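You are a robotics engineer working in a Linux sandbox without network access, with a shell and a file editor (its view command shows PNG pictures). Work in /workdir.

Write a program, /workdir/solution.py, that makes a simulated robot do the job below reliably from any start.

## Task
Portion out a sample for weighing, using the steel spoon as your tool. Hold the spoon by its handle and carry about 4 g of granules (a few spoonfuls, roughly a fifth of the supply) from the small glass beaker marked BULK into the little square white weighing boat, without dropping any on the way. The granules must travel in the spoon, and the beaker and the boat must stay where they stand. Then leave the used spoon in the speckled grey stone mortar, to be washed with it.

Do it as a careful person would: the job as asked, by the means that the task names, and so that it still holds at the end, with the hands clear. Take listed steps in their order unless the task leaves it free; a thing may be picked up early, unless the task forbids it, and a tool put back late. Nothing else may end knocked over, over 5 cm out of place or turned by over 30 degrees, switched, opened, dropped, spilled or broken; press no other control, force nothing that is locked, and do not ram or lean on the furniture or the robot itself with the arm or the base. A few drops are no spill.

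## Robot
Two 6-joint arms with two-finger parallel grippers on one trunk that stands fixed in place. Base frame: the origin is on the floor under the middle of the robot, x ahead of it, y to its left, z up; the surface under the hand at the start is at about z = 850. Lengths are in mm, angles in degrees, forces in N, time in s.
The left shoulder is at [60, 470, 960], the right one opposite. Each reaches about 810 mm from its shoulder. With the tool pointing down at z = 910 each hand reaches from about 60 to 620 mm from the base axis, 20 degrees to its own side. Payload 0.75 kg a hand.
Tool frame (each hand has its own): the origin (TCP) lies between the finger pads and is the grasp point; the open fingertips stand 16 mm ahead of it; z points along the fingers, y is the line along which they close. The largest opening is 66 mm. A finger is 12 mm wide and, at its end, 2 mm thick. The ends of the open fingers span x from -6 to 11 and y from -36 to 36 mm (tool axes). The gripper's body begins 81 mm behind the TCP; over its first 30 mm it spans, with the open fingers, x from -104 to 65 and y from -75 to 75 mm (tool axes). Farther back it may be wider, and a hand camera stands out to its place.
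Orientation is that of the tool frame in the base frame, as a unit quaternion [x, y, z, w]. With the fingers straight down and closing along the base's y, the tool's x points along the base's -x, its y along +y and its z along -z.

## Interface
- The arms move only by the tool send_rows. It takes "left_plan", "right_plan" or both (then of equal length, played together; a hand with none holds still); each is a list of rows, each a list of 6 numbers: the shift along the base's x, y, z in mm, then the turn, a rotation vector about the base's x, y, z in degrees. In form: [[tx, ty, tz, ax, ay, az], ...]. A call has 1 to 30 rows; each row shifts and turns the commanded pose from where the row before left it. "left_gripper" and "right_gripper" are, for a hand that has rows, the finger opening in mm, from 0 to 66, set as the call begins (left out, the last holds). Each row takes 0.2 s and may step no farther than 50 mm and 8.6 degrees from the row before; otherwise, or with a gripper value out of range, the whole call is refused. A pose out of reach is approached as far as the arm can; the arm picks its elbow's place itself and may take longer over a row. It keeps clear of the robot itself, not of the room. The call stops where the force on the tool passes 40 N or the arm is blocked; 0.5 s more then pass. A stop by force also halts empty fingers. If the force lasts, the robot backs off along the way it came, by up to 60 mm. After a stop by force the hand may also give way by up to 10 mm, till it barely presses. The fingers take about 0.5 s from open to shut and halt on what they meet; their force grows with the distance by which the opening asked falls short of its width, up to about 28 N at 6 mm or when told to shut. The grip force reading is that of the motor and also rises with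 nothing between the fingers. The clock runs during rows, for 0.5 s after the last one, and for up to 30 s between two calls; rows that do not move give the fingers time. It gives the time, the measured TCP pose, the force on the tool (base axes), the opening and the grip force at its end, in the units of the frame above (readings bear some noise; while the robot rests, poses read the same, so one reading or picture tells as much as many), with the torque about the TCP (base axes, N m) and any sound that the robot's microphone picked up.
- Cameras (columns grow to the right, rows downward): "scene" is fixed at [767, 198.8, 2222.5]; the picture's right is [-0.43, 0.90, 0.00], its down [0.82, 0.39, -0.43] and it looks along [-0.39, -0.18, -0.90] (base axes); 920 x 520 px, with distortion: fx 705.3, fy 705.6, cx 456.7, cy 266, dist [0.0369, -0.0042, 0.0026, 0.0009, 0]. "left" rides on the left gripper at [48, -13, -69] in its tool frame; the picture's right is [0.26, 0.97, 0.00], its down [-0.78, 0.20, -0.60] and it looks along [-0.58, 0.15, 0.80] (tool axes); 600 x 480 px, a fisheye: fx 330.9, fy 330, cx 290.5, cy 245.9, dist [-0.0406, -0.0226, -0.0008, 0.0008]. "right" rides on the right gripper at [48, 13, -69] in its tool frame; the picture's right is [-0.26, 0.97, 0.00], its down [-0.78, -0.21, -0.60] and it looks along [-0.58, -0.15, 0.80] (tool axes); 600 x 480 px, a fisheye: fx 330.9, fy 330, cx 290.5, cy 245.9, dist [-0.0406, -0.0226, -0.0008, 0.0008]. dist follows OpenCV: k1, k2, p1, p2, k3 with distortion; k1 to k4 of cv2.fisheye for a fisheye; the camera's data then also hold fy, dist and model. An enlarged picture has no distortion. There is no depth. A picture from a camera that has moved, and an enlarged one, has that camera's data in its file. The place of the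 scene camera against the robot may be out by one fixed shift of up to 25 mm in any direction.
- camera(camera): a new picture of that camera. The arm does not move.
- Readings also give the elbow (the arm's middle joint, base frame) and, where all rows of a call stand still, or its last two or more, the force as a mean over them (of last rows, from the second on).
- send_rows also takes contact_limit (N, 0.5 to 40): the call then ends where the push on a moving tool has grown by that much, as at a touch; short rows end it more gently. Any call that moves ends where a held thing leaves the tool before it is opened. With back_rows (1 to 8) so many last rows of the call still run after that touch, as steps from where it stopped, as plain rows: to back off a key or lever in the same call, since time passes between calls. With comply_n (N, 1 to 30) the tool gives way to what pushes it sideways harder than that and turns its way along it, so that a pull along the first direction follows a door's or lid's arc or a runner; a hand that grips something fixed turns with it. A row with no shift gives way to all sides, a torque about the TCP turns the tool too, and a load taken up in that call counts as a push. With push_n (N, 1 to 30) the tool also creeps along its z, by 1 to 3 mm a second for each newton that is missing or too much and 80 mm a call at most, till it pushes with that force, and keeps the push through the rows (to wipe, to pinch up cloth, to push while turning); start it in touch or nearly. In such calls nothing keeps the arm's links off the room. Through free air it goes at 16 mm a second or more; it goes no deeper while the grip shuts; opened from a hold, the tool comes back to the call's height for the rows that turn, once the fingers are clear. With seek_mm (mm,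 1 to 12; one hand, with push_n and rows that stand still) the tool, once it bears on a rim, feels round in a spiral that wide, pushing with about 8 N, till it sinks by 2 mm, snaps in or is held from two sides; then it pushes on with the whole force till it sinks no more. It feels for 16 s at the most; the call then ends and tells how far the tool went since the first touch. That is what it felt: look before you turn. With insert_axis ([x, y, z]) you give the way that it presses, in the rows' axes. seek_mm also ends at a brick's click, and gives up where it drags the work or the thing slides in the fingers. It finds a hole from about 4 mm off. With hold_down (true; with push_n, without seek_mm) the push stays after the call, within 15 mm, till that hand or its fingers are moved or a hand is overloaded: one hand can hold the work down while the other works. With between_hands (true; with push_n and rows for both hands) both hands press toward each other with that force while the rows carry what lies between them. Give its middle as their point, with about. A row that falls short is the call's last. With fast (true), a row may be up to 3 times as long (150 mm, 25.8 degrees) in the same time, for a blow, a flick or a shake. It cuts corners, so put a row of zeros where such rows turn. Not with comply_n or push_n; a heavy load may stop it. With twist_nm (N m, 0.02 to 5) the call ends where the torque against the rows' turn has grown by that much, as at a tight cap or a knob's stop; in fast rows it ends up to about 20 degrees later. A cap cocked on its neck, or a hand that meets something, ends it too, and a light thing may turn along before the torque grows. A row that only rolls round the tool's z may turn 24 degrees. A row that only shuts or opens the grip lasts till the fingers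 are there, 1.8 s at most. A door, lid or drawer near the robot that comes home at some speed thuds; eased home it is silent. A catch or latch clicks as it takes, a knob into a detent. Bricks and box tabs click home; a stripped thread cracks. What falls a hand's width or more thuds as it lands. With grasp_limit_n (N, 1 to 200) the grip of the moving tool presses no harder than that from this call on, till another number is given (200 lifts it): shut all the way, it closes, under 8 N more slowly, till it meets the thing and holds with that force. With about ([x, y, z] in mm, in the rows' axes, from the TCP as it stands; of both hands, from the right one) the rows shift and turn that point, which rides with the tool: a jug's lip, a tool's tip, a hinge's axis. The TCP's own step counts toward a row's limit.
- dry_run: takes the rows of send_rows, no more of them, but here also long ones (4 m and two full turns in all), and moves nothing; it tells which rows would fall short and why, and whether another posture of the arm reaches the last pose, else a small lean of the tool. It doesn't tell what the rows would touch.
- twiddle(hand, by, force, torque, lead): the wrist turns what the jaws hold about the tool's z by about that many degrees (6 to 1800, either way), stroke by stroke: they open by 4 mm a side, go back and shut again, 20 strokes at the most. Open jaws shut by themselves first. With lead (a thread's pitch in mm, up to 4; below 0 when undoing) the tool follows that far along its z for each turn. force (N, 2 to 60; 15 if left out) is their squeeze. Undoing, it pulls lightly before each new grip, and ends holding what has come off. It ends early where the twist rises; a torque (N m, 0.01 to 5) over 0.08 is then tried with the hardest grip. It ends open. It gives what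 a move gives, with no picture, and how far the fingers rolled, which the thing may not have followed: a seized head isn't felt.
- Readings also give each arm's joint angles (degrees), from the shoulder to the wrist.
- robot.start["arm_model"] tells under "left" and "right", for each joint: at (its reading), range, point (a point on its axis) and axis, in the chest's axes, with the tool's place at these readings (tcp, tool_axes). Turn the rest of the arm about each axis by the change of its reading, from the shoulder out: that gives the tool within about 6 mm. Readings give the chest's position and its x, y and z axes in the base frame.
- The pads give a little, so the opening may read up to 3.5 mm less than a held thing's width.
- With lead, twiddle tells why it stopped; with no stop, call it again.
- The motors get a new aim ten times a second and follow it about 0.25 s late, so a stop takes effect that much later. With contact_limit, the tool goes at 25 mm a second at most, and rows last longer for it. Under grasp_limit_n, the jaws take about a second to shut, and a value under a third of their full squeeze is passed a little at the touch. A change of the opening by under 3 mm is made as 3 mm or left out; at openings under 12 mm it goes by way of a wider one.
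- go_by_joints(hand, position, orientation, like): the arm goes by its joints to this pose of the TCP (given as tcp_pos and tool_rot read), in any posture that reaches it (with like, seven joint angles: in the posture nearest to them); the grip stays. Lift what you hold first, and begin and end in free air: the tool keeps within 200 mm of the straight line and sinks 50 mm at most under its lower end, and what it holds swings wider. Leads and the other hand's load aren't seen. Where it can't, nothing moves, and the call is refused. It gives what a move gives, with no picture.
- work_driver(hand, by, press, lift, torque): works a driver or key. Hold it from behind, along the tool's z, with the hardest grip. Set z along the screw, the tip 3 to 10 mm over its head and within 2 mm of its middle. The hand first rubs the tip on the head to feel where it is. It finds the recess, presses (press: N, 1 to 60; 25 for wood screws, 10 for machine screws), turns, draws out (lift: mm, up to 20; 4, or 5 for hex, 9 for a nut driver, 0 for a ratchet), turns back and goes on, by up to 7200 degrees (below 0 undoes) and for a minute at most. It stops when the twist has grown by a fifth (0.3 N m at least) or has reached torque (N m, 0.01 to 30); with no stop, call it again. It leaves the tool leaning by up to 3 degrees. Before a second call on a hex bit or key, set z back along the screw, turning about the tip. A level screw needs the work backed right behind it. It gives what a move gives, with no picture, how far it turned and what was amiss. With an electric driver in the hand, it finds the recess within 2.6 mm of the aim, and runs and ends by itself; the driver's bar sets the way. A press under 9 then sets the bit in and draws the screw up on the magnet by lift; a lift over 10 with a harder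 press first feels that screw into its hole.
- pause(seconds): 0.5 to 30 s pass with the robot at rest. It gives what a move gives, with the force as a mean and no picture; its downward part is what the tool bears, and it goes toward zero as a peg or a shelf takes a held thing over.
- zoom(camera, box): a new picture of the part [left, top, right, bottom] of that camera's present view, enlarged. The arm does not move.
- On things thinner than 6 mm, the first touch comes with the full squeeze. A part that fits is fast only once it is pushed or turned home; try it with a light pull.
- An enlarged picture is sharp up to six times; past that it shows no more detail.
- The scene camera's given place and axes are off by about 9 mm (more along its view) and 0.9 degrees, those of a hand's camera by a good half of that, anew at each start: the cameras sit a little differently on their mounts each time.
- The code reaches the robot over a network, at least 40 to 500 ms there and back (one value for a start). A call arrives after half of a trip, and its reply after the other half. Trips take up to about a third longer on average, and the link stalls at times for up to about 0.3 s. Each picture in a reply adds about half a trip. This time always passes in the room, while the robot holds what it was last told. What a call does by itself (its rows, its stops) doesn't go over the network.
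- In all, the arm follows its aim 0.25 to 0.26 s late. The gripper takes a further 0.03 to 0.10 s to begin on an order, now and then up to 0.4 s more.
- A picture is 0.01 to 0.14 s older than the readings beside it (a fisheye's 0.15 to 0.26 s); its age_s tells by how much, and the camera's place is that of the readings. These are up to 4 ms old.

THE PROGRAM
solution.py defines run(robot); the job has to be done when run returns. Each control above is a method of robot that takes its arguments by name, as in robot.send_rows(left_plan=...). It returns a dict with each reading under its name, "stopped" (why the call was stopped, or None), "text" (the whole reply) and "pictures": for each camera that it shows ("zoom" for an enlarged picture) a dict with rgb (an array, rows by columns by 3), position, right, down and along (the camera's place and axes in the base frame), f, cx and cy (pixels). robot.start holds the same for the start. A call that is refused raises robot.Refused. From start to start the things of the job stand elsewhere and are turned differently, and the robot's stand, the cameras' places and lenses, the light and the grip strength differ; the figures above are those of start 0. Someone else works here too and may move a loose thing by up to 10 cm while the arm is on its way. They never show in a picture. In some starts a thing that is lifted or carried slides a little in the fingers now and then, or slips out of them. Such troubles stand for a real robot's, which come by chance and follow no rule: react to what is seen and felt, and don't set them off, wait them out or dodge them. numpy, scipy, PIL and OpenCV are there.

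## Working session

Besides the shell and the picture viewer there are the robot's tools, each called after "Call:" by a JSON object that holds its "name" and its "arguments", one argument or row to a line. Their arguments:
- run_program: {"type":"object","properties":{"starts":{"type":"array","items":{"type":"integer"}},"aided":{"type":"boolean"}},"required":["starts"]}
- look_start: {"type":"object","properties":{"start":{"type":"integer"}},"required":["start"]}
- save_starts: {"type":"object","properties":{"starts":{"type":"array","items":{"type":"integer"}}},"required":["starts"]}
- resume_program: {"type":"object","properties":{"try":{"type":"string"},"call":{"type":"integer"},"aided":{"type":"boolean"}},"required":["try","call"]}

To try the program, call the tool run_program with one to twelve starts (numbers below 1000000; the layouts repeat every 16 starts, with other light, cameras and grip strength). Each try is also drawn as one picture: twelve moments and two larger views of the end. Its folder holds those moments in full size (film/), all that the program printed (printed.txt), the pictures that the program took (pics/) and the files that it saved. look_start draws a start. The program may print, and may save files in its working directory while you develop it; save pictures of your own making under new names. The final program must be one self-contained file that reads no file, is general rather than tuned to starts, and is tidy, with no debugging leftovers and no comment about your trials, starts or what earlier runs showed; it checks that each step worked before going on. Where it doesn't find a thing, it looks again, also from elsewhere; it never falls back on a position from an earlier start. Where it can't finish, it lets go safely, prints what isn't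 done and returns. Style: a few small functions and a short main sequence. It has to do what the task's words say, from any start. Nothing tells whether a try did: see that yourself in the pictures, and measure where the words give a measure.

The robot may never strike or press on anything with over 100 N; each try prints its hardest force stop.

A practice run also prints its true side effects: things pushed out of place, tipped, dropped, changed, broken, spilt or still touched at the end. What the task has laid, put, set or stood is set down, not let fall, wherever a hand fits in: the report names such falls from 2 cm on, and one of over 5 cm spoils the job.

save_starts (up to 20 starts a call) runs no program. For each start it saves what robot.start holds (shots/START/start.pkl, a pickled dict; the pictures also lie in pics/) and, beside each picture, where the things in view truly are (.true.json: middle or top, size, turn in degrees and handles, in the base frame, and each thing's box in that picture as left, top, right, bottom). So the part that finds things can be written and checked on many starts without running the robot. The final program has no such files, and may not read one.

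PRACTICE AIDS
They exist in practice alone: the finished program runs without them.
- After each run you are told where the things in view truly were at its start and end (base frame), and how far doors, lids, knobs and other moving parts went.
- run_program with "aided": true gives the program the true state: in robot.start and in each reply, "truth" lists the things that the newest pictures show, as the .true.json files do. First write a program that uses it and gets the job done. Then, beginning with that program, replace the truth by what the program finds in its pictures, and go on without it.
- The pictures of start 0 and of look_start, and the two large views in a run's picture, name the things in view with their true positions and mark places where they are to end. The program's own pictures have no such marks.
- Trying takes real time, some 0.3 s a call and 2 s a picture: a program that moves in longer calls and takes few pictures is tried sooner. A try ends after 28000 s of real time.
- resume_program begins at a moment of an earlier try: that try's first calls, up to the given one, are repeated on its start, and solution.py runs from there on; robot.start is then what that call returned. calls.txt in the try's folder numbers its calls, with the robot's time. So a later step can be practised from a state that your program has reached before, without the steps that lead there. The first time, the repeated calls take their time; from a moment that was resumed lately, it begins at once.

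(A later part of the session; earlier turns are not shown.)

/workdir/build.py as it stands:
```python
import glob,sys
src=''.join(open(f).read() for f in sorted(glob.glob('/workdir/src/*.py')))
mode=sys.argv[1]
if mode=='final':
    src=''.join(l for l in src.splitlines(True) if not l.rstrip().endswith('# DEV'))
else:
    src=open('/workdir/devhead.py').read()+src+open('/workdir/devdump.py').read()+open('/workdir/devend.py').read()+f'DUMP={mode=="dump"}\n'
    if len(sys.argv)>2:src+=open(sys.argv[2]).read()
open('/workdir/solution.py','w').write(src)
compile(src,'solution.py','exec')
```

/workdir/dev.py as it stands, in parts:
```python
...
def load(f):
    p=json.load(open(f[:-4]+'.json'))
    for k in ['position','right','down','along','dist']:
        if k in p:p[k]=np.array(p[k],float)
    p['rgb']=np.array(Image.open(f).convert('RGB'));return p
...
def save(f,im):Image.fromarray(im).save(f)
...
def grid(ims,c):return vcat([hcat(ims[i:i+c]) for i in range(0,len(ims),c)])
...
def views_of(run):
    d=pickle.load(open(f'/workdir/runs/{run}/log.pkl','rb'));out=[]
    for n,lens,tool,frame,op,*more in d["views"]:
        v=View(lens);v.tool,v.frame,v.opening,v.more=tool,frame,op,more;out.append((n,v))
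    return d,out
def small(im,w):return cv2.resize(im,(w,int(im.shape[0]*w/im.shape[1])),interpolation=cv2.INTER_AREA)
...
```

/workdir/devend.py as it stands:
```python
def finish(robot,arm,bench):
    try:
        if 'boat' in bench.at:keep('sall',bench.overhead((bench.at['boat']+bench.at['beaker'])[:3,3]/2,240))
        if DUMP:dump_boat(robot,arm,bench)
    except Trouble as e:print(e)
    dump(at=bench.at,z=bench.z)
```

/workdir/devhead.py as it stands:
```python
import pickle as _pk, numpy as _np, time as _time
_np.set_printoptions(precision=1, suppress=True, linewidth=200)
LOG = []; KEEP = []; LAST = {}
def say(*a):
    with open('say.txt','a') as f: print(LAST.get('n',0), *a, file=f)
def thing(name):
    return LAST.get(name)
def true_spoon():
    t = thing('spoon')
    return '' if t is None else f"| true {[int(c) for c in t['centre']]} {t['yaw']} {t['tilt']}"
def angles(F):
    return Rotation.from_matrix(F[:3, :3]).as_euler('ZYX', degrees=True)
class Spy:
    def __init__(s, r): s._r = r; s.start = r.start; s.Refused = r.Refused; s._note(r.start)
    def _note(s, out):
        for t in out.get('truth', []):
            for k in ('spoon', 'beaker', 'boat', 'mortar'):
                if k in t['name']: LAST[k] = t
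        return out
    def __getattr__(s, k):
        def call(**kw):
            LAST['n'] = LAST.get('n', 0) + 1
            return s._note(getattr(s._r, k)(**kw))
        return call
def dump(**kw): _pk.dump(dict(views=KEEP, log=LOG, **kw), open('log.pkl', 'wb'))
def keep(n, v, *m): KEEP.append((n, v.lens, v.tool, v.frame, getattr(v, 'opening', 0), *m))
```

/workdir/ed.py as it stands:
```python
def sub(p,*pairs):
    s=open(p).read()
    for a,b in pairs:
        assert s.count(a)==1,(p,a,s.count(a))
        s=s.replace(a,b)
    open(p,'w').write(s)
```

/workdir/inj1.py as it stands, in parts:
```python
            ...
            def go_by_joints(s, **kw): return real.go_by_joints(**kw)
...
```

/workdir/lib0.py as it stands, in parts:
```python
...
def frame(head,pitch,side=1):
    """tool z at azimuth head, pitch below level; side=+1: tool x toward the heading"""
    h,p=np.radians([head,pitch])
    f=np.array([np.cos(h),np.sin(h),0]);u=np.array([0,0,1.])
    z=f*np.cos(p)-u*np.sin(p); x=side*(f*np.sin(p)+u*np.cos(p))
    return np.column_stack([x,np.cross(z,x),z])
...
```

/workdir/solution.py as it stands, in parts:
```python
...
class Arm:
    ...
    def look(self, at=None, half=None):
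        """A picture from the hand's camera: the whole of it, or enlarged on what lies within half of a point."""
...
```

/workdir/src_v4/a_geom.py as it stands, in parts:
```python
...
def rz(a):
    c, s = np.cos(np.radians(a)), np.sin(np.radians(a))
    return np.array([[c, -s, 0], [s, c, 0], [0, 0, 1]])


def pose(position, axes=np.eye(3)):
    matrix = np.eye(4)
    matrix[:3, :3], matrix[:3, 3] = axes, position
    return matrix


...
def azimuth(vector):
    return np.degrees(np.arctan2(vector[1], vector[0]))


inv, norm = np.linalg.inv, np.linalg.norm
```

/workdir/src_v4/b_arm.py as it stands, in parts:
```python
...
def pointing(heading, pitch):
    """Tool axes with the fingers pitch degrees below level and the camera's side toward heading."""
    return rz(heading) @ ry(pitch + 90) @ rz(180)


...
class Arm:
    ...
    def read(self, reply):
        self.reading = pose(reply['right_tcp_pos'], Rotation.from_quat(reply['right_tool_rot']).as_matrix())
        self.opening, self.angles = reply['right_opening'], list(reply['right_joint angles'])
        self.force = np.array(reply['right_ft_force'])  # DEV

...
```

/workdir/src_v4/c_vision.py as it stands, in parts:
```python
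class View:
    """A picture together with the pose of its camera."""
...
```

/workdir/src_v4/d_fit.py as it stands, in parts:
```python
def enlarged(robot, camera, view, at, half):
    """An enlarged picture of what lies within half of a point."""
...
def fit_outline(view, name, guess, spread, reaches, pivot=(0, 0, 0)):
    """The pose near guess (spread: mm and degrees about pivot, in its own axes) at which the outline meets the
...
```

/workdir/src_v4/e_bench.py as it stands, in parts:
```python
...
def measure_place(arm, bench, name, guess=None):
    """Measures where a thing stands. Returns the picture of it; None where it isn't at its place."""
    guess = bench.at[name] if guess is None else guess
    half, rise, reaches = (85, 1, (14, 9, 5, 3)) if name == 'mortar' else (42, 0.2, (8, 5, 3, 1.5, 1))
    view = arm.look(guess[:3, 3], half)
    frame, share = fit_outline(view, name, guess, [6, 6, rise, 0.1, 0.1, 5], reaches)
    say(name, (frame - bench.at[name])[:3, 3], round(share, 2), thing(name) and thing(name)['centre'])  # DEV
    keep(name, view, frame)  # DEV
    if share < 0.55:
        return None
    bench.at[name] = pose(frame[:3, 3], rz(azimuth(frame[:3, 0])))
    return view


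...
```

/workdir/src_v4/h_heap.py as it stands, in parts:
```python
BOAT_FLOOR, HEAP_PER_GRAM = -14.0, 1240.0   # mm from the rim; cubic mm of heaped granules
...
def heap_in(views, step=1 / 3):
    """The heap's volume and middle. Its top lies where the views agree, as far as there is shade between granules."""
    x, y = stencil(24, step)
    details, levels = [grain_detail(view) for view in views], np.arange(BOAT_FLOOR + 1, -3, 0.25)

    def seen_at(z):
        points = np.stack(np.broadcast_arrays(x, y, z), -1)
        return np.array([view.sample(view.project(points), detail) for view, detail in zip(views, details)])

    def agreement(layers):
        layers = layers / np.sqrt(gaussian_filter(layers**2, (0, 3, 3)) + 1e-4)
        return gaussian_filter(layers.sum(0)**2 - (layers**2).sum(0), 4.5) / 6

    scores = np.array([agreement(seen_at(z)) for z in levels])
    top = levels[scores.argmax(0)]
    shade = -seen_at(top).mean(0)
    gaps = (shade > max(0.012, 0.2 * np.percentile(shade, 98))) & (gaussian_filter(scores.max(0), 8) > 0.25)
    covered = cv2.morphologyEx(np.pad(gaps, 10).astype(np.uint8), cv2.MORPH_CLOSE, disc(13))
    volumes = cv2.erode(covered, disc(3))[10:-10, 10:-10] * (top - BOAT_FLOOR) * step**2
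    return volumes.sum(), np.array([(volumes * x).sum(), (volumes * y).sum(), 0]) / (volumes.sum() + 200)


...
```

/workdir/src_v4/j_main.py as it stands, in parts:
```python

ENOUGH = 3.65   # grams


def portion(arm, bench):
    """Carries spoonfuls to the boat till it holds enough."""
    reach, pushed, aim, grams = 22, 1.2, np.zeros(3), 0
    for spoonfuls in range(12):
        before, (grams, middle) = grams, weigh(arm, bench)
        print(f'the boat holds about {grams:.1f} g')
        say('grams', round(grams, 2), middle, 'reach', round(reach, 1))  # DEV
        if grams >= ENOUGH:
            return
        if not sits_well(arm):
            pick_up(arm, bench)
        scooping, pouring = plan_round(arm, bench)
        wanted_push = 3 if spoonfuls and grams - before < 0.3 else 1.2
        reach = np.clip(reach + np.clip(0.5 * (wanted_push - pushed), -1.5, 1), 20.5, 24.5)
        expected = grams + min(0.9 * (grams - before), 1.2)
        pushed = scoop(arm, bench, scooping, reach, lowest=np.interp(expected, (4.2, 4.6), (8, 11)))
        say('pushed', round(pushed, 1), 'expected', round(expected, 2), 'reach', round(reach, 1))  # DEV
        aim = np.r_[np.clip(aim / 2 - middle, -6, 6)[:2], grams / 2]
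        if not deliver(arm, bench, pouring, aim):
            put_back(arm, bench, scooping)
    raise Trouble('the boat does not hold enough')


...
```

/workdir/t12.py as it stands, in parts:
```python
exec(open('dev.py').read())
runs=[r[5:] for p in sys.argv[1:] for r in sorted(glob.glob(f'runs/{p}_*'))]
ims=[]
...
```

```bash
cd /workdir && ls runs/080_start223/pics | grep png | tr '\n' ' '; cat > t25.py <<'E'
exec(open('dev.py').read())
Z=[f'runs/080_start223/pics/{n}_zoom.png' for n in sys.argv[1:]]
save('v/a.png',grid([small(load(z)['rgb'],440) for z in Z],3))
E
python t25.py 299 300 309 312 314 315
```

```text
000_left.png 000_right.png 000_scene.png 003_scene.png 007_right.png 010_right.png 012_right.png 015_right.png 017_right.png 020_right.png 022_right.png 025_right.png 027_right.png 028_zoom.png 031_zoom.png 033_zoom.png 036_zoom.png 039_scene.png 041_right.png 042_zoom.png 045_right.png 046_zoom.png 075_right.png 076_zoom.png 091_zoom.png 094_zoom.png 095_zoom.png 102_zoom.png 114_zoom.png 118_zoom.png 119_zoom.png 129_zoom.png 131_zoom.png 133_zoom.png 134_zoom.png 137_zoom.png 138_zoom.png 141_zoom.png 153_zoom.png 156_zoom.png 157_zoom.png 167_zoom.png 169_zoom.png 172_zoom.png 173_zoom.png 175_zoom.png 176_zoom.png 179_zoom.png 190_zoom.png 193_zoom.png 194_zoom.png 203_zoom.png 206_zoom.png 208_zoom.png 209_zoom.png 211_zoom.png 212_zoom.png 215_zoom.png 225_zoom.png 229_zoom.png 230_zoom.png 239_zoom.png 241_zoom.png 243_zoom.png 244_zoom.png 246_zoom.png 247_zoom.png 250_zoom.png 260_zoom.png 264_zoom.png 265_zoom.png 274_zoom.png 276_zoom.png 278_zoom.png 279_zoom.png 281_zoom.png 282_zoom.png 285_zoom.png 296_zoom.png 299_zoom.png 300_zoom.png 309_zoom.png 312_zoom.png 314_zoom.png 315_zoom.png 317_zoom.png 332_zoom.png 
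```

View /workdir/v/a.png

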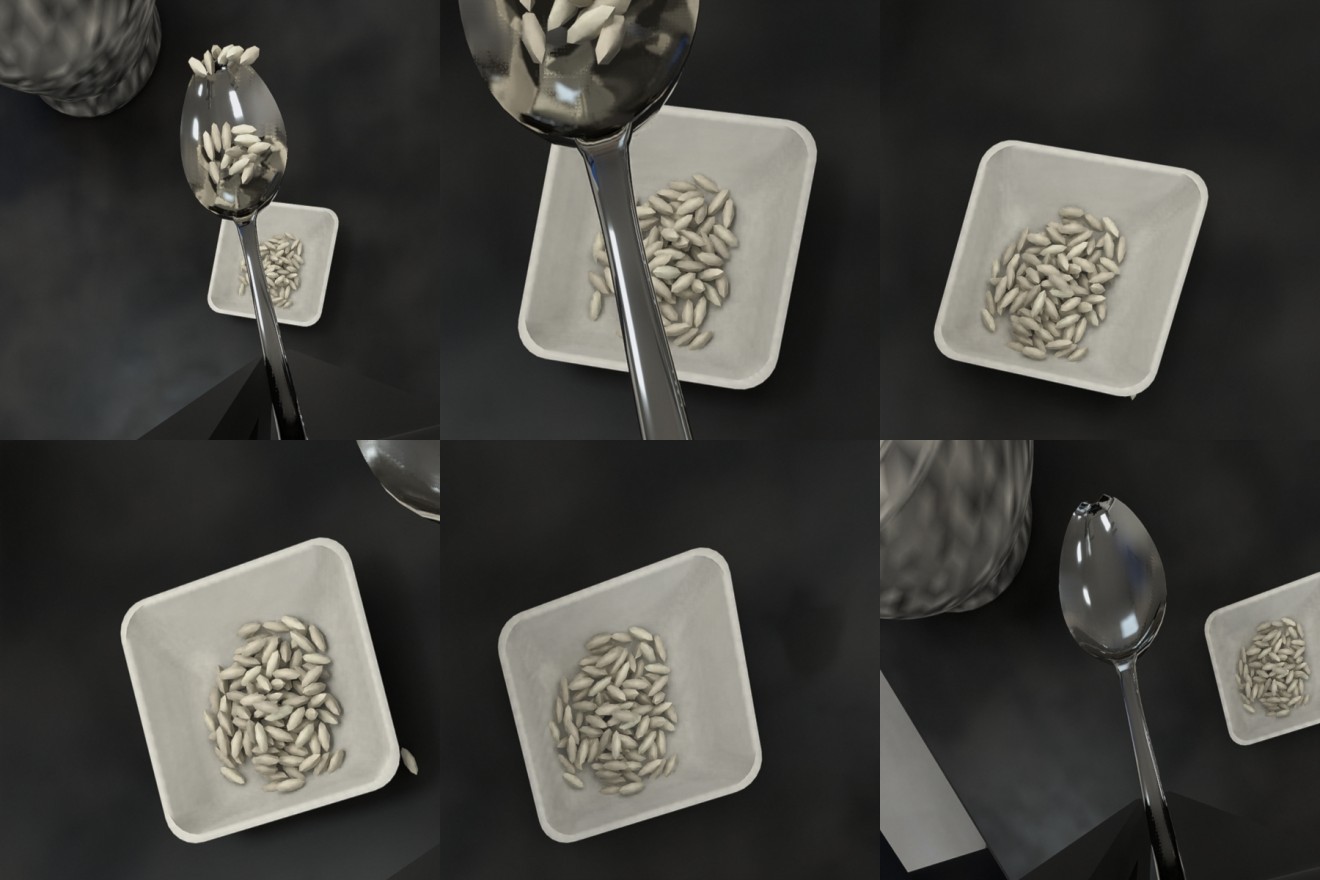

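```bash
cd /workdir && ls runs/080_start223 runs/072_start150; cat runs/080_start223/printed.txt; grep -n "mortar\|boat" runs/072_start150/printed.txt | cut -c1-160 | tail -32
```

```text
runs/072_start150:
calls.txt
film
film.png
log.pkl
pics
printed.txt
say.txt
solution.py

runs/080_start223:
calls.txt
film
film.png
pics
printed.txt
solution.py
the boat holds about 0.0 g
the boat holds about 1.1 g
the boat holds about 1.9 g
the boat holds about 2.4 g
the boat holds about 3.2 g
the boat holds about 3.5 g
the boat holds about 4.2 g
1:the boat holds about 0.0 g
2:the boat holds about 1.5 g
3:the boat holds about 3.2 g
4:the boat holds about 4.0 g
5:stow: the mortar was not at its place
```

```bash
cd /workdir && for r in runs/07[12]_*; do echo -n "$r: "; grep "^boat " $r/printed.txt | sed 's/.*\] [0-9.]* //' | uniq | tr '\n' ' ' | cut -c1-220; echo; done | head -30; grep -h "^mortar \[" runs/0[5-7]*/printed.txt | cut -c1-90 | head -60
```

```text
runs/071_start143: 
runs/072_start130: 
runs/072_start143: 
runs/072_start146: 
runs/072_start148: 
runs/072_start149: 
runs/072_start150: 
runs/072_start151: 
runs/072_start153: 
runs/072_start154: 
runs/072_start156: 
runs/072_start157: 
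runs/072_start161: 
```

```bash
cd /workdir && grep -n "mortar" runs/072_start150/say.txt | cut -c1-160; for r in runs/072_*; do echo -n "$r: "; grep "boat \[" $r/say.txt | sed 's/.*\] [0-9.]* //' | uniq | tr '\n' ' ' | cut -c1-220; echo; done | head -30; grep -H "mortar \[" runs/0[4-7]*/say.txt | cut -c6-110 | head -70
```

```text
60:170 mortar [ 2.5 -1.5 -0.4] 0.34 None
61:176 mortar [7.5 7.4 2.5] 1.0 None
64:181 mortar [-0.4  0.   0.6] 1.0 None
65:181 mortar way 878 (130, 56, -45, 12) [83.5 25.5 14.6]
runs/072_start130: None 

runs/072_start143: None 

runs/072_start146: None 

runs/072_start148: None 

runs/072_start149: None 

runs/072_start150: None 

runs/072_start151: None 

runs/072_start153: None 

runs/072_start154: None 

runs/072_start156: None 

runs/072_start157: None 

runs/072_start161: None 

046_start127/say.txt:240 mortar [5.2 0.4 0.4] 1.0 None
046_start128/say.txt:244 mortar [-7.6  2.2 -0.6] 0.83 None
046_start129/say.txt:200 mortar [6.7 0.8 0.9] 0.97 None
046_start130/say.txt:177 mortar [ 7.2  7.6 -0.4] 0.97 None
046_start131/say.txt:206 mortar [-5.1  0.4  0.4] 0.86 None
046_start132/say.txt:210 mortar [-1.6  3.2  2.4] 1.0 None
046_start136/say.txt:247 mortar [4.2 3.5 2. ] 0.93 None
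046_start137/say.txt:259 mortar [6.4 0.5 3.8] 0.99 None
049_start130/say.txt:231 mortar [ 6.9  7.7 -0.4] 0.97 [267.0, 246.0, 895.0]
049_start131/say.txt:209 mortar [-5.5  0.6  0.1] 0.91 [413.0, 256.0, 895.0]
050_start128/say.txt:248 mortar [-8.1  1.7 -0.2] 0.9 [368.0, 181.0, 895.0]
050_start130/say.txt:261 mortar [ 6.7  7.7 -0.3] 0.97 [267.0, 246.0, 895.0]
050_start136/say.txt:288 mortar [3.9 3.3 2. ] 1.0 [323.0, 266.0, 895.0]
050_start137/say.txt:365 mortar [6.4 0.4 3.4] 0.99 [325.0, 215.0, 895.0]
051_start1/say.txt:205 mortar [8.5 1.8 1.4] 0.99 [310.0, 231.0, 895.0]
051_start10/say.txt:194 mortar [ 9.6 -3.   1.4] 0.99 [440.0, 225.0, 895.0]
051_start4/say.txt:264 mortar [-2.2  1.2  1.3] 0.98 [353.0, 249.0, 895.0]
052_start10/say.txt:152 mortar [ 9.9 -3.   1.3] 0.98 [440.0, 225.0, 895.0]
052_start103/say.txt:271 mortar [-2.3  1.6  0.4] 0.98 [261.0, 124.0, 895.0]
052_start130/say.txt:179 mortar [ 7.2  8.  -0.3] 0.93 [267.0, 246.0, 895.0]
052_start16/say.txt:246 mortar [-3.4  1.8  0. ] 0.96 [368.0, 181.0, 895.0]
052_start38/say.txt:158 mortar [4.9 4.8 3.2] 1.0 [375.0, 126.0, 895.0]
052_start7/say.txt:216 mortar [-10.4   2.1   1. ] 0.84 [261.0, 124.0, 895.0]
059_start140/say.txt:180 mortar [-5.2  0.2  1.6] 1.0 None
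059_start141/say.txt:353 mortar [-4.6  4.1 -0.1] 0.94 None
059_start142/say.txt:178 mortar [ 7.2 -1.7  2.4] 0.88 None
059_start143/say.txt:288 mortar [4.1 0.4 1.5] 0.91 None
059_start143/say.txt:297 mortar [ 0.5  0.5 -0.2] 0.9 None
059_start143/say.txt:329 mortar [-0.1 -0.1  0.3] 0.89 None
059_start143/say.txt:338 mortar [-0.5 -0.1  0. ] 0.84 None
059_start144/say.txt:226 mortar [-6.9 -2.8 -0.6] 0.93 None
059_start145/say.txt:218 mortar [5.9 0.9 0.4] 0.99 None
059_start146/say.txt:544 mortar [ 9.6  1.7 -0.1] 0.94 None
059_start147/say.txt:182 mortar [ 3.9 -1.4  0.4] 1.0 None
072_start130/say.txt:184 mortar [ 7.   7.6 -0.6] 0.97 None
072_start143/say.txt:210 mortar [4.3 0.6 0.7] 0.94 None
072_start146/say.txt:297 mortar [10.1  2.1 -0.1] 0.97 None
072_start148/say.txt:201 mortar [1.7 0.9 1.7] 1.0 None
072_start149/say.txt:186 mortar [-4.4  3.9 -0.8] 1.0 None
072_start150/say.txt:170 mortar [ 2.5 -1.5 -0.4] 0.34 None
072_start150/say.txt:176 mortar [7.5 7.4 2.5] 1.0 None
072_start150/say.txt:181 mortar [-0.4  0.   0.6] 1.0 None
072_start151/say.txt:171 mortar [-5.3  1.5  0.1] 0.92 None
072_start153/say.txt:175 mortar [4.7 1.6 2.8] 0.82 None
072_start154/say.txt:179 mortar [ 8.6 -1.9  1.5] 1.0 None
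072_start156/say.txt:158 mortar [-2.5  1.7  0.8] 0.95 None
072_start157/say.txt:208 mortar [-6.3 -2.9 -0.4] 0.98 None
072_start161/say.txt:179 mortar [5.2 2.9 0.9] 0.97 None
```

```bash
cd /workdir && cat > t26.py <<'E'
exec(open('dev.py').read())
rng=np.random.default_rng(0)
runs=[os.path.basename(r) for r in sorted(glob.glob('runs/072_*')+glob.glob('runs/059_*')+glob.glob('runs/052_*')) if os.path.exists(r+'/log.pkl')]
S=[6,6,1,.1,.1,5];R=(14,9,5,3);tot=np.zeros(5)
for r in runs:
    d,V=views_of(r);V=[v for n,v in V if n=='mortar']
    if not V:continue
    v=V[0];ref=V[-1].more[0] if r=='072_start150' else v.more[0]
    if isinstance(ref,(list,tuple)):ref=ref[0]
    ref,sh=fit_outline(v,'mortar',ref,S,R);out=[]
    for a in range(0,360,60):
        g=pose(rz(a+rng.uniform(0,60))[:,0]*13)@ref
        f1,s1=fit_outline(v,'mortar',g,S,R);t=time.process_time()
        f2,s2=max((fit_outline(v,'mortar',pose([x,y,0])@g,S,R) for x,y in product((0,-8,8),repeat=2)),key=share_of);t=time.process_time()-t
        out.append((s1,norm((f1-ref)[:2,3]),s2,norm((f2-ref)[:2,3])))
    o=np.array(out);tot+=[len(o),(o[:,0]<.55).sum(),((o[:,0]>=.55)&(o[:,1]>3)).sum(),(o[:,2]<.55).sum(),((o[:,2]>=.55)&(o[:,3]>3)).sum()]
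    print(r,round(sh,2),'single',o[:,0].min().round(2),o[:,1].max().round(1),'multi',o[:,2].min().round(2),o[:,3].max().round(1),round(t,2))
print(tot)
E
python t26.py
```

```text
052_start10 1.0 single 1.0 0.2 multi 1.0 0.2 0.37
052_start103 0.98 single 0.32 12.3 multi 0.98 0.0 0.35
052_start130 0.93 single 0.28 13.1 multi 0.93 0.2 0.33
052_start16 0.95 single 0.26 14.9 multi 0.95 0.0 0.41
052_start38 1.0 single 0.3 11.4 multi 1.0 0.0 0.33
052_start7 0.83 single 0.23 13.4 multi 0.84 0.0 0.35
059_start140 1.0 single 0.24 13.8 multi 1.0 0.0 0.28
059_start141 0.96 single 0.96 0.5 multi 0.97 0.4 0.42
059_start142 0.86 single 0.28 12.4 multi 0.86 0.1 0.39
059_start143 0.92 single 0.33 11.3 multi 0.92 0.1 0.36
059_start144 0.9 single 0.32 11.9 multi 0.91 0.1 0.35
059_start145 0.99 single 0.99 0.1 multi 0.99 0.1 0.32
059_start146 0.94 single 0.35 13.1 multi 0.94 1.0 0.39
059_start147 1.0 single 1.0 0.1 multi 1.0 0.1 0.34
072_start130 0.97 single 0.34 11.4 multi 0.97 0.2 0.3
072_start143 0.94 single 0.38 12.7 multi 0.94 0.0 0.33
072_start146 0.97 single 0.29 13.9 multi 0.97 0.7 0.37
072_start148 1.0 single 0.31 12.1 multi 1.0 0.1 0.38
072_start149 1.0 single 1.0 0.1 multi 1.0 0.1 0.34
072_start150 1.0 single 0.29 12.2 multi 1.0 0.0 0.32
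072_start151 0.91 single 0.31 13.3 multi 0.92 0.1 0.35
072_start153 0.88 single 0.31 12.6 multi 0.89 0.1 0.38
072_start154 1.0 single 1.0 0.1 multi 1.0 0.1 0.35
072_start156 0.97 single 0.35 13.4 multi 0.96 0.0 0.41
072_start157 0.97 single 0.97 0.3 multi 0.97 0.3 0.4
072_start161 0.97 single 0.25 12.6 multi 0.98 0.1 0.34
[156.  40.   0.   0.   0.]
```

```bash
cd /workdir && cat > t27.py <<'E'
exec(open('dev.py').read())
runs=[os.path.basename(r) for p in sys.argv[1:] for r in sorted(glob.glob(f'runs/{p}_*')) if os.path.exists(r+'/log.pkl')]
for r in runs:
    d,V=views_of(r);F=[v.more[0] for n,v in V if n=='boat']
    F=[f[0] if isinstance(f,(list,tuple)) else f for f in F]
    G=[l.split()[-1] for l in open(f'runs/{r}/printed.txt').read().replace(' g','').splitlines() if 'holds about' in l]
    print(r,' | '.join(f'{g}: {norm((b-a)[:2,3]):.1f}mm {azimuth((inv(a)@b)[:3,0]):+.1f}' for g,a,b in zip(G,F,F[1:])),' all',G[-1])
E
python t27.py 072 059; ls -d runs/074* runs/07[5-9]*
```

```text
072_start130 0.0: 0.2mm -0.0 | 1.3: 0.0mm +0.0 | 2.5: 0.1mm +0.0  all 4.1
072_start143 0.0: 0.3mm -0.2 | 0.5: 0.1mm -0.0 | 1.6: 0.1mm -0.1  all 3.8
072_start146 0.0: 0.3mm -0.0 | 1.0: 0.1mm +0.1 | 1.8: 0.4mm -0.1 | 2.3: 0.2mm +0.1 | 2.8: 0.1mm -0.0 | 3.0: 0.2mm +0.0  all 4.0
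072_start148 0.0: 0.3mm +0.0 | 1.5: 0.1mm +0.0 | 2.9: 0.3mm -0.1  all 3.9
072_start149 0.0: 0.9mm -0.2 | 1.7: 0.3mm +0.0 | 2.6: 0.3mm -0.0  all 3.8
072_start150 0.0: 0.0mm +0.1 | 1.5: 0.2mm +0.1  all 4.0
072_start151 0.0: 0.1mm +0.0 | 1.6: 0.2mm +0.0  all 3.7
072_start153 0.0: 0.3mm -0.0 | 2.0: 0.2mm +0.0  all 4.0
072_start154 0.0: 0.8mm +0.7 | 1.7: 0.1mm -0.0 | 2.5: 0.6mm +0.3  all 3.9
072_start156 0.0: 0.1mm +0.0 | 1.9: 0.7mm +0.2  all 3.8
072_start157 0.0: 0.1mm -0.0 | 1.6: 0.3mm -0.0 | 2.3: 0.3mm -0.1  all 3.7
072_start161 0.0: 0.2mm +0.1 | 1.6: 0.2mm -0.1 | 2.5: 0.1mm +0.0  all 4.0
059_start140 0.0: 0.3mm -0.0 | 1.9: 0.2mm +0.0 | 3.0: 0.3mm +0.0  all 4.5
059_start141 0.0: 2.1mm -0.1 | 0.9: 0.3mm +0.1 | 1.8: 0.1mm +0.0 | 2.3: 0.0mm -0.1 | 3.0: 0.1mm -0.0 | 3.3: 0.4mm -0.1 | 3.5: 0.5mm +0.1  all 3.9
059_start142 0.0: 0.5mm -0.1 | 1.8: 0.1mm -0.1  all 3.8
059_start143 0.0: 0.2mm -0.0 | 0.6: 1.2mm -0.7 | 1.5: 0.2mm -0.3 | 2.6: 1.3mm -0.6 | 2.7: 0.3mm -0.8  all 4.0
059_start144 0.0: 1.3mm -0.1 | 0.7: 0.2mm -0.1 | 1.6: 0.2mm -0.0 | 2.3: 0.2mm +0.0  all 4.1
059_start145 0.0: 0.2mm -0.1 | 1.4: 0.2mm +0.0 | 2.5: 0.1mm -0.0 | 3.4: 0.5mm -0.0  all 4.3
059_start146 0.0: 0.3mm -0.1 | 1.3: 0.2mm +0.0 | 2.3: 0.3mm +0.0 | 2.3: 0.0mm -0.1 | 2.7: 0.3mm +0.1 | 2.9: 0.2mm -0.0 | 3.1: 0.2mm -0.1 | 3.3: 0.1mm +0.0 | 3.4: 0.3mm -0.0 | 3.3: 0.6mm +0.1 | 3.4: 0.5mm -0.1 | 3.4: 0.1mm -0.0 | 3.6: 0.5mm -0.1  all 3.8
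059_start147 0.0: 0.2mm +0.0 | 1.3: 0.2mm -0.0 | 3.1: 0.4mm -0.0  all 4.2
runs/074_start105
runs/074_start130
runs/074_start146
runs/074_start208
runs/074_start211
runs/074_start218
runs/075_start218
runs/076_start218
runs/077_start218
runs/078_start218
runs/079_start218
```

```bash
cd /workdir && cat > exp17.py <<'E'
def run(robot):
    v=View(robot.start['pictures']['left']) if 'left' in robot.start['pictures'] else None
    t=[t for t in robot.zoom(camera='scene',box=[300,150,650,450])['truth'] if 'boat' in t['name']]
    print(t)
    B=np.array([*(t[0]['centre'][:2] if t else (481,36)),855.])
    for head in (-50,-95):
        axes=pointing(head,28)
        ray=np.array([-.33,.1,.94])
        tool=pose(B-axes@(np.array([48,-13,-69.])+300*ray),axes)
        print(tool[:3,3])
        try:
            robot.go_by_joints(hand='left',position=tool[:3,3].tolist(),orientation=Rotation.from_matrix(axes).as_quat().tolist())
            v=View(robot.camera(camera='left')['pictures']['left'])
            enlarged(robot,'left',v,B,70)
        except robot.Refused as e:print(e)
E
python build.py dev exp17.py; python - <<'E'
exec(open('/workdir/dev.py').read())
for n in (299,300,312):
    p=load(f'/workdir/runs/080_start223/pics/{n}_zoom.png');v=View(p);print(n,p['position'],p['along'],p['right'])
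v=View(load('/workdir/runs/080_start223/pics/312_zoom.png'))
for uv in ((410,320),(260,250)):
    s=v.rgb.shape[1]/440;d=v.frame[:3,:3]@[(uv[0]*s-v.lens['cx'])/v.lens['f'],(uv[1]*s-v.lens['cy'])/v.lens['f'],1];e=v.frame[:3,3];print(e+d*(855-e[2])/d[2])
E
```

```text
299 [ 510.   -54.3 1057.5] [-0.15  0.05 -0.99] [ 0.99 -0.06 -0.15]
300 [ 510.   -54.2 1057.6] [-0.15  0.05 -0.99] [ 0.99 -0.06 -0.15]
312 [ 542.2  -61.9 1038.8] [-0.16  0.1  -0.98] [ 0.86 -0.48 -0.19]
[505.19  15.04 855.  ]
[479.24  52.88 855.  ]
```

```bash
cd /workdir && cat > exp17.py <<'E'
def run(robot):
    B=np.array([495.,20,855.])
    for at,head,pitch in (((560,260,990),-105,25),((330,120,980),-40,30)):
        axes=pointing(head,pitch)
        try:
            robot.go_by_joints(hand='left',position=[at[0],at[1],1080],orientation=Rotation.from_matrix(axes).as_quat().tolist())
            robot.go_by_joints(hand='left',position=list(at),orientation=Rotation.from_matrix(axes).as_quat().tolist())
            v=View(robot.camera(camera='left')['pictures']['left'])
            enlarged(robot,'left',v,B,75)
        except robot.Refused as e:print(e)
E
python build.py dev exp17.py
```

```text
(no output)
```

Call:
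{"name": "resume_program", "arguments": {
  "try": "080_start223",
  "call": 263,
  "aided": true
}}

```text
start 223: the program ran to its end; ended at 521 s after 8 calls; force stops 0; side effects: scoop is still touched; picture: runs/084_start223/film.png
truly, at the start (base frame, mm): sampling spoon middle [351.0, -250.0, 857.0], turned -100.0 degrees; beaker middle [365.0, -127.0, 886.0], turned 75.0 degrees; weighing boat middle [481.0, 36.0, 858.0], turned 80.0 degrees; mortar middle [374.0, 175.0, 895.0], turned 99.0 degrees; granulate jar cap middle [598.0, -450.0, 927.0], turned -96.0 degrees
truly, at the end (base frame, mm): sampling spoon middle [490.0, 13.0, 929.0], turned 105.0 degrees; beaker middle [364.0, -124.0, 886.0], turned 75.0 degrees; weighing boat middle [481.0, 34.0, 858.0], turned 78.0 degrees; mortar middle [374.0, 175.0, 895.0], turned 99.0 degrees; test sieve middle [778.0, -20.0, 867.0], turned -90.0 degrees; funnel middle [778.0, 150.0, 912.0], turned -90.0 degrees; test sieve middle [778.0, -150.0, 867.0], turned -90.0 degrees; test sieve middle [778.0, -280.0, 867.0], turned -90.0 degrees
```

```bash
cd /workdir && cat runs/084_start223/printed.txt; cat > t28.py <<'E'
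exec(open('dev.py').read())
Z=[z for n in sys.argv[1:] for z in sorted(glob.glob(f'runs/{n}_*/pics/*zoom.png'))[-2:]];print(Z)
save('v/a.png',grid([small(load(z)['rgb'],600) for z in Z],2))
E
python t28.py 084
```

```text
['runs/084_start223/pics/310_zoom.png', 'runs/084_start223/pics/314_zoom.png']
```

View /workdir/v/a.png

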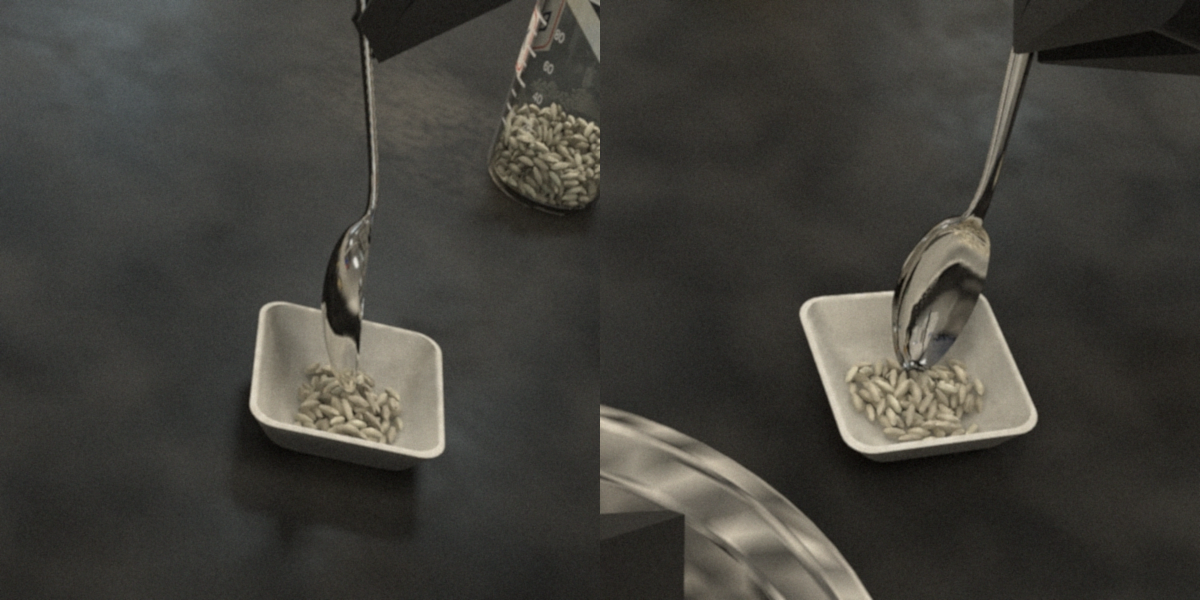

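```bash
cd /workdir && cat > t29.py <<'E'
exec(open('dev.py').read())
src=open('src/h_heap.py').read().replace("    return volumes.sum(),","    global TOP;TOP=(volumes/step**2,x,y)\n    return volumes.sum(),");exec(src)
runs=[os.path.basename(r) for p in sys.argv[1:] for r in sorted(glob.glob(f'runs/{p}_*')) if os.path.exists(r+'/log.pkl')]
rows=[]
for r in runs:
    d,V=views_of(r);C=[v for n,v in V if n=='count']
    for i in range(3,len(C)-2,3):
        vol,mid=heap_in(C[i:i+3]);h,x,y=TOP;h=gaussian_filter(h,2)
        rows.append((vol/HEAP_PER_GRAM,np.percentile(h[h>.5],50),np.percentile(h[h>.5],97)))
R=np.array(rows)
for lo in np.arange(.5,4.5,.5):
    m=(R[:,0]>=lo)&(R[:,0]<lo+.5)
    if m.any():print(lo,m.sum(),R[m].mean(0),R[m,2].max().round(1))
E
python t29.py 072 059
```

```text
0.5 5 [0.73 2.37 3.31] 3.9
1.0 5 [1.35 2.65 4.78] 6.0
1.5 14 [1.68 2.79 4.77] 6.4
2.0 8 [2.29 2.98 5.5 ] 6.4
2.5 19 [2.73 3.07 6.51] 8.5
3.0 17 [3.31 3.33 7.02] 9.5
3.5 20 [3.74 3.49 8.05] 9.1
4.0 8 [4.16 3.46 8.63] 10.0
```

```bash
cd /workdir && python - <<'E'
from ed import sub
sub('src/j_main.py',("ENOUGH = 3.65   # grams","ENOUGH = 3.65     # grams\nHEAP_RISE = 1.2   # mm that the spoon pours higher for each gram in the boat"),("[:2], grams / 2]","[:2], grams * HEAP_RISE]"))
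sub('src/e_bench.py',("""    view = arm.look(guess[:3, 3], half)
    frame, share = fit_outline(view, name, guess, [6, 6, rise, 0.1, 0.1, 5], reaches)
""","""    view, shifts = arm.look(guess[:3, 3], half), (0, -8, 8) if name == 'mortar' else (0,)
    frame, share = max((fit_outline(view, name, pose([x, y, 0]) @ guess, [6, 6, rise, 0.1, 0.1, 5], reaches)
                        for x, y in product(shifts, shifts)), key=share_of)
"""))
E
python build.py final && cp solution.py final_v5.py && cp -r src src_v5 && diff final_v4.py final_v5.py; awk 'length>120' solution.py; python -m pyflakes solution.py 2>&1 | head
```

```text
655,656c655,657
<     view = arm.look(guess[:3, 3], half)
<     frame, share = fit_outline(view, name, guess, [6, 6, rise, 0.1, 0.1, 5], reaches)
---
>     view, shifts = arm.look(guess[:3, 3], half), (0, -8, 8) if name == 'mortar' else (0,)
>     frame, share = max((fit_outline(view, name, pose([x, y, 0]) @ guess, [6, 6, rise, 0.1, 0.1, 5], reaches)
>                         for x, y in product(shifts, shifts)), key=share_of)
1113c1114,1115
< ENOUGH = 3.65   # grams
---
> ENOUGH = 3.65     # grams
> HEAP_RISE = 1.2   # mm that the spoon pours higher for each gram in the boat
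1131c1133
<         aim = np.r_[np.clip(aim / 2 - middle, -6, 6)[:2], grams / 2]
---
>         aim = np.r_[np.clip(aim / 2 - middle, -6, 6)[:2], grams * HEAP_RISE]
python3.13: No module named pyflakes
```

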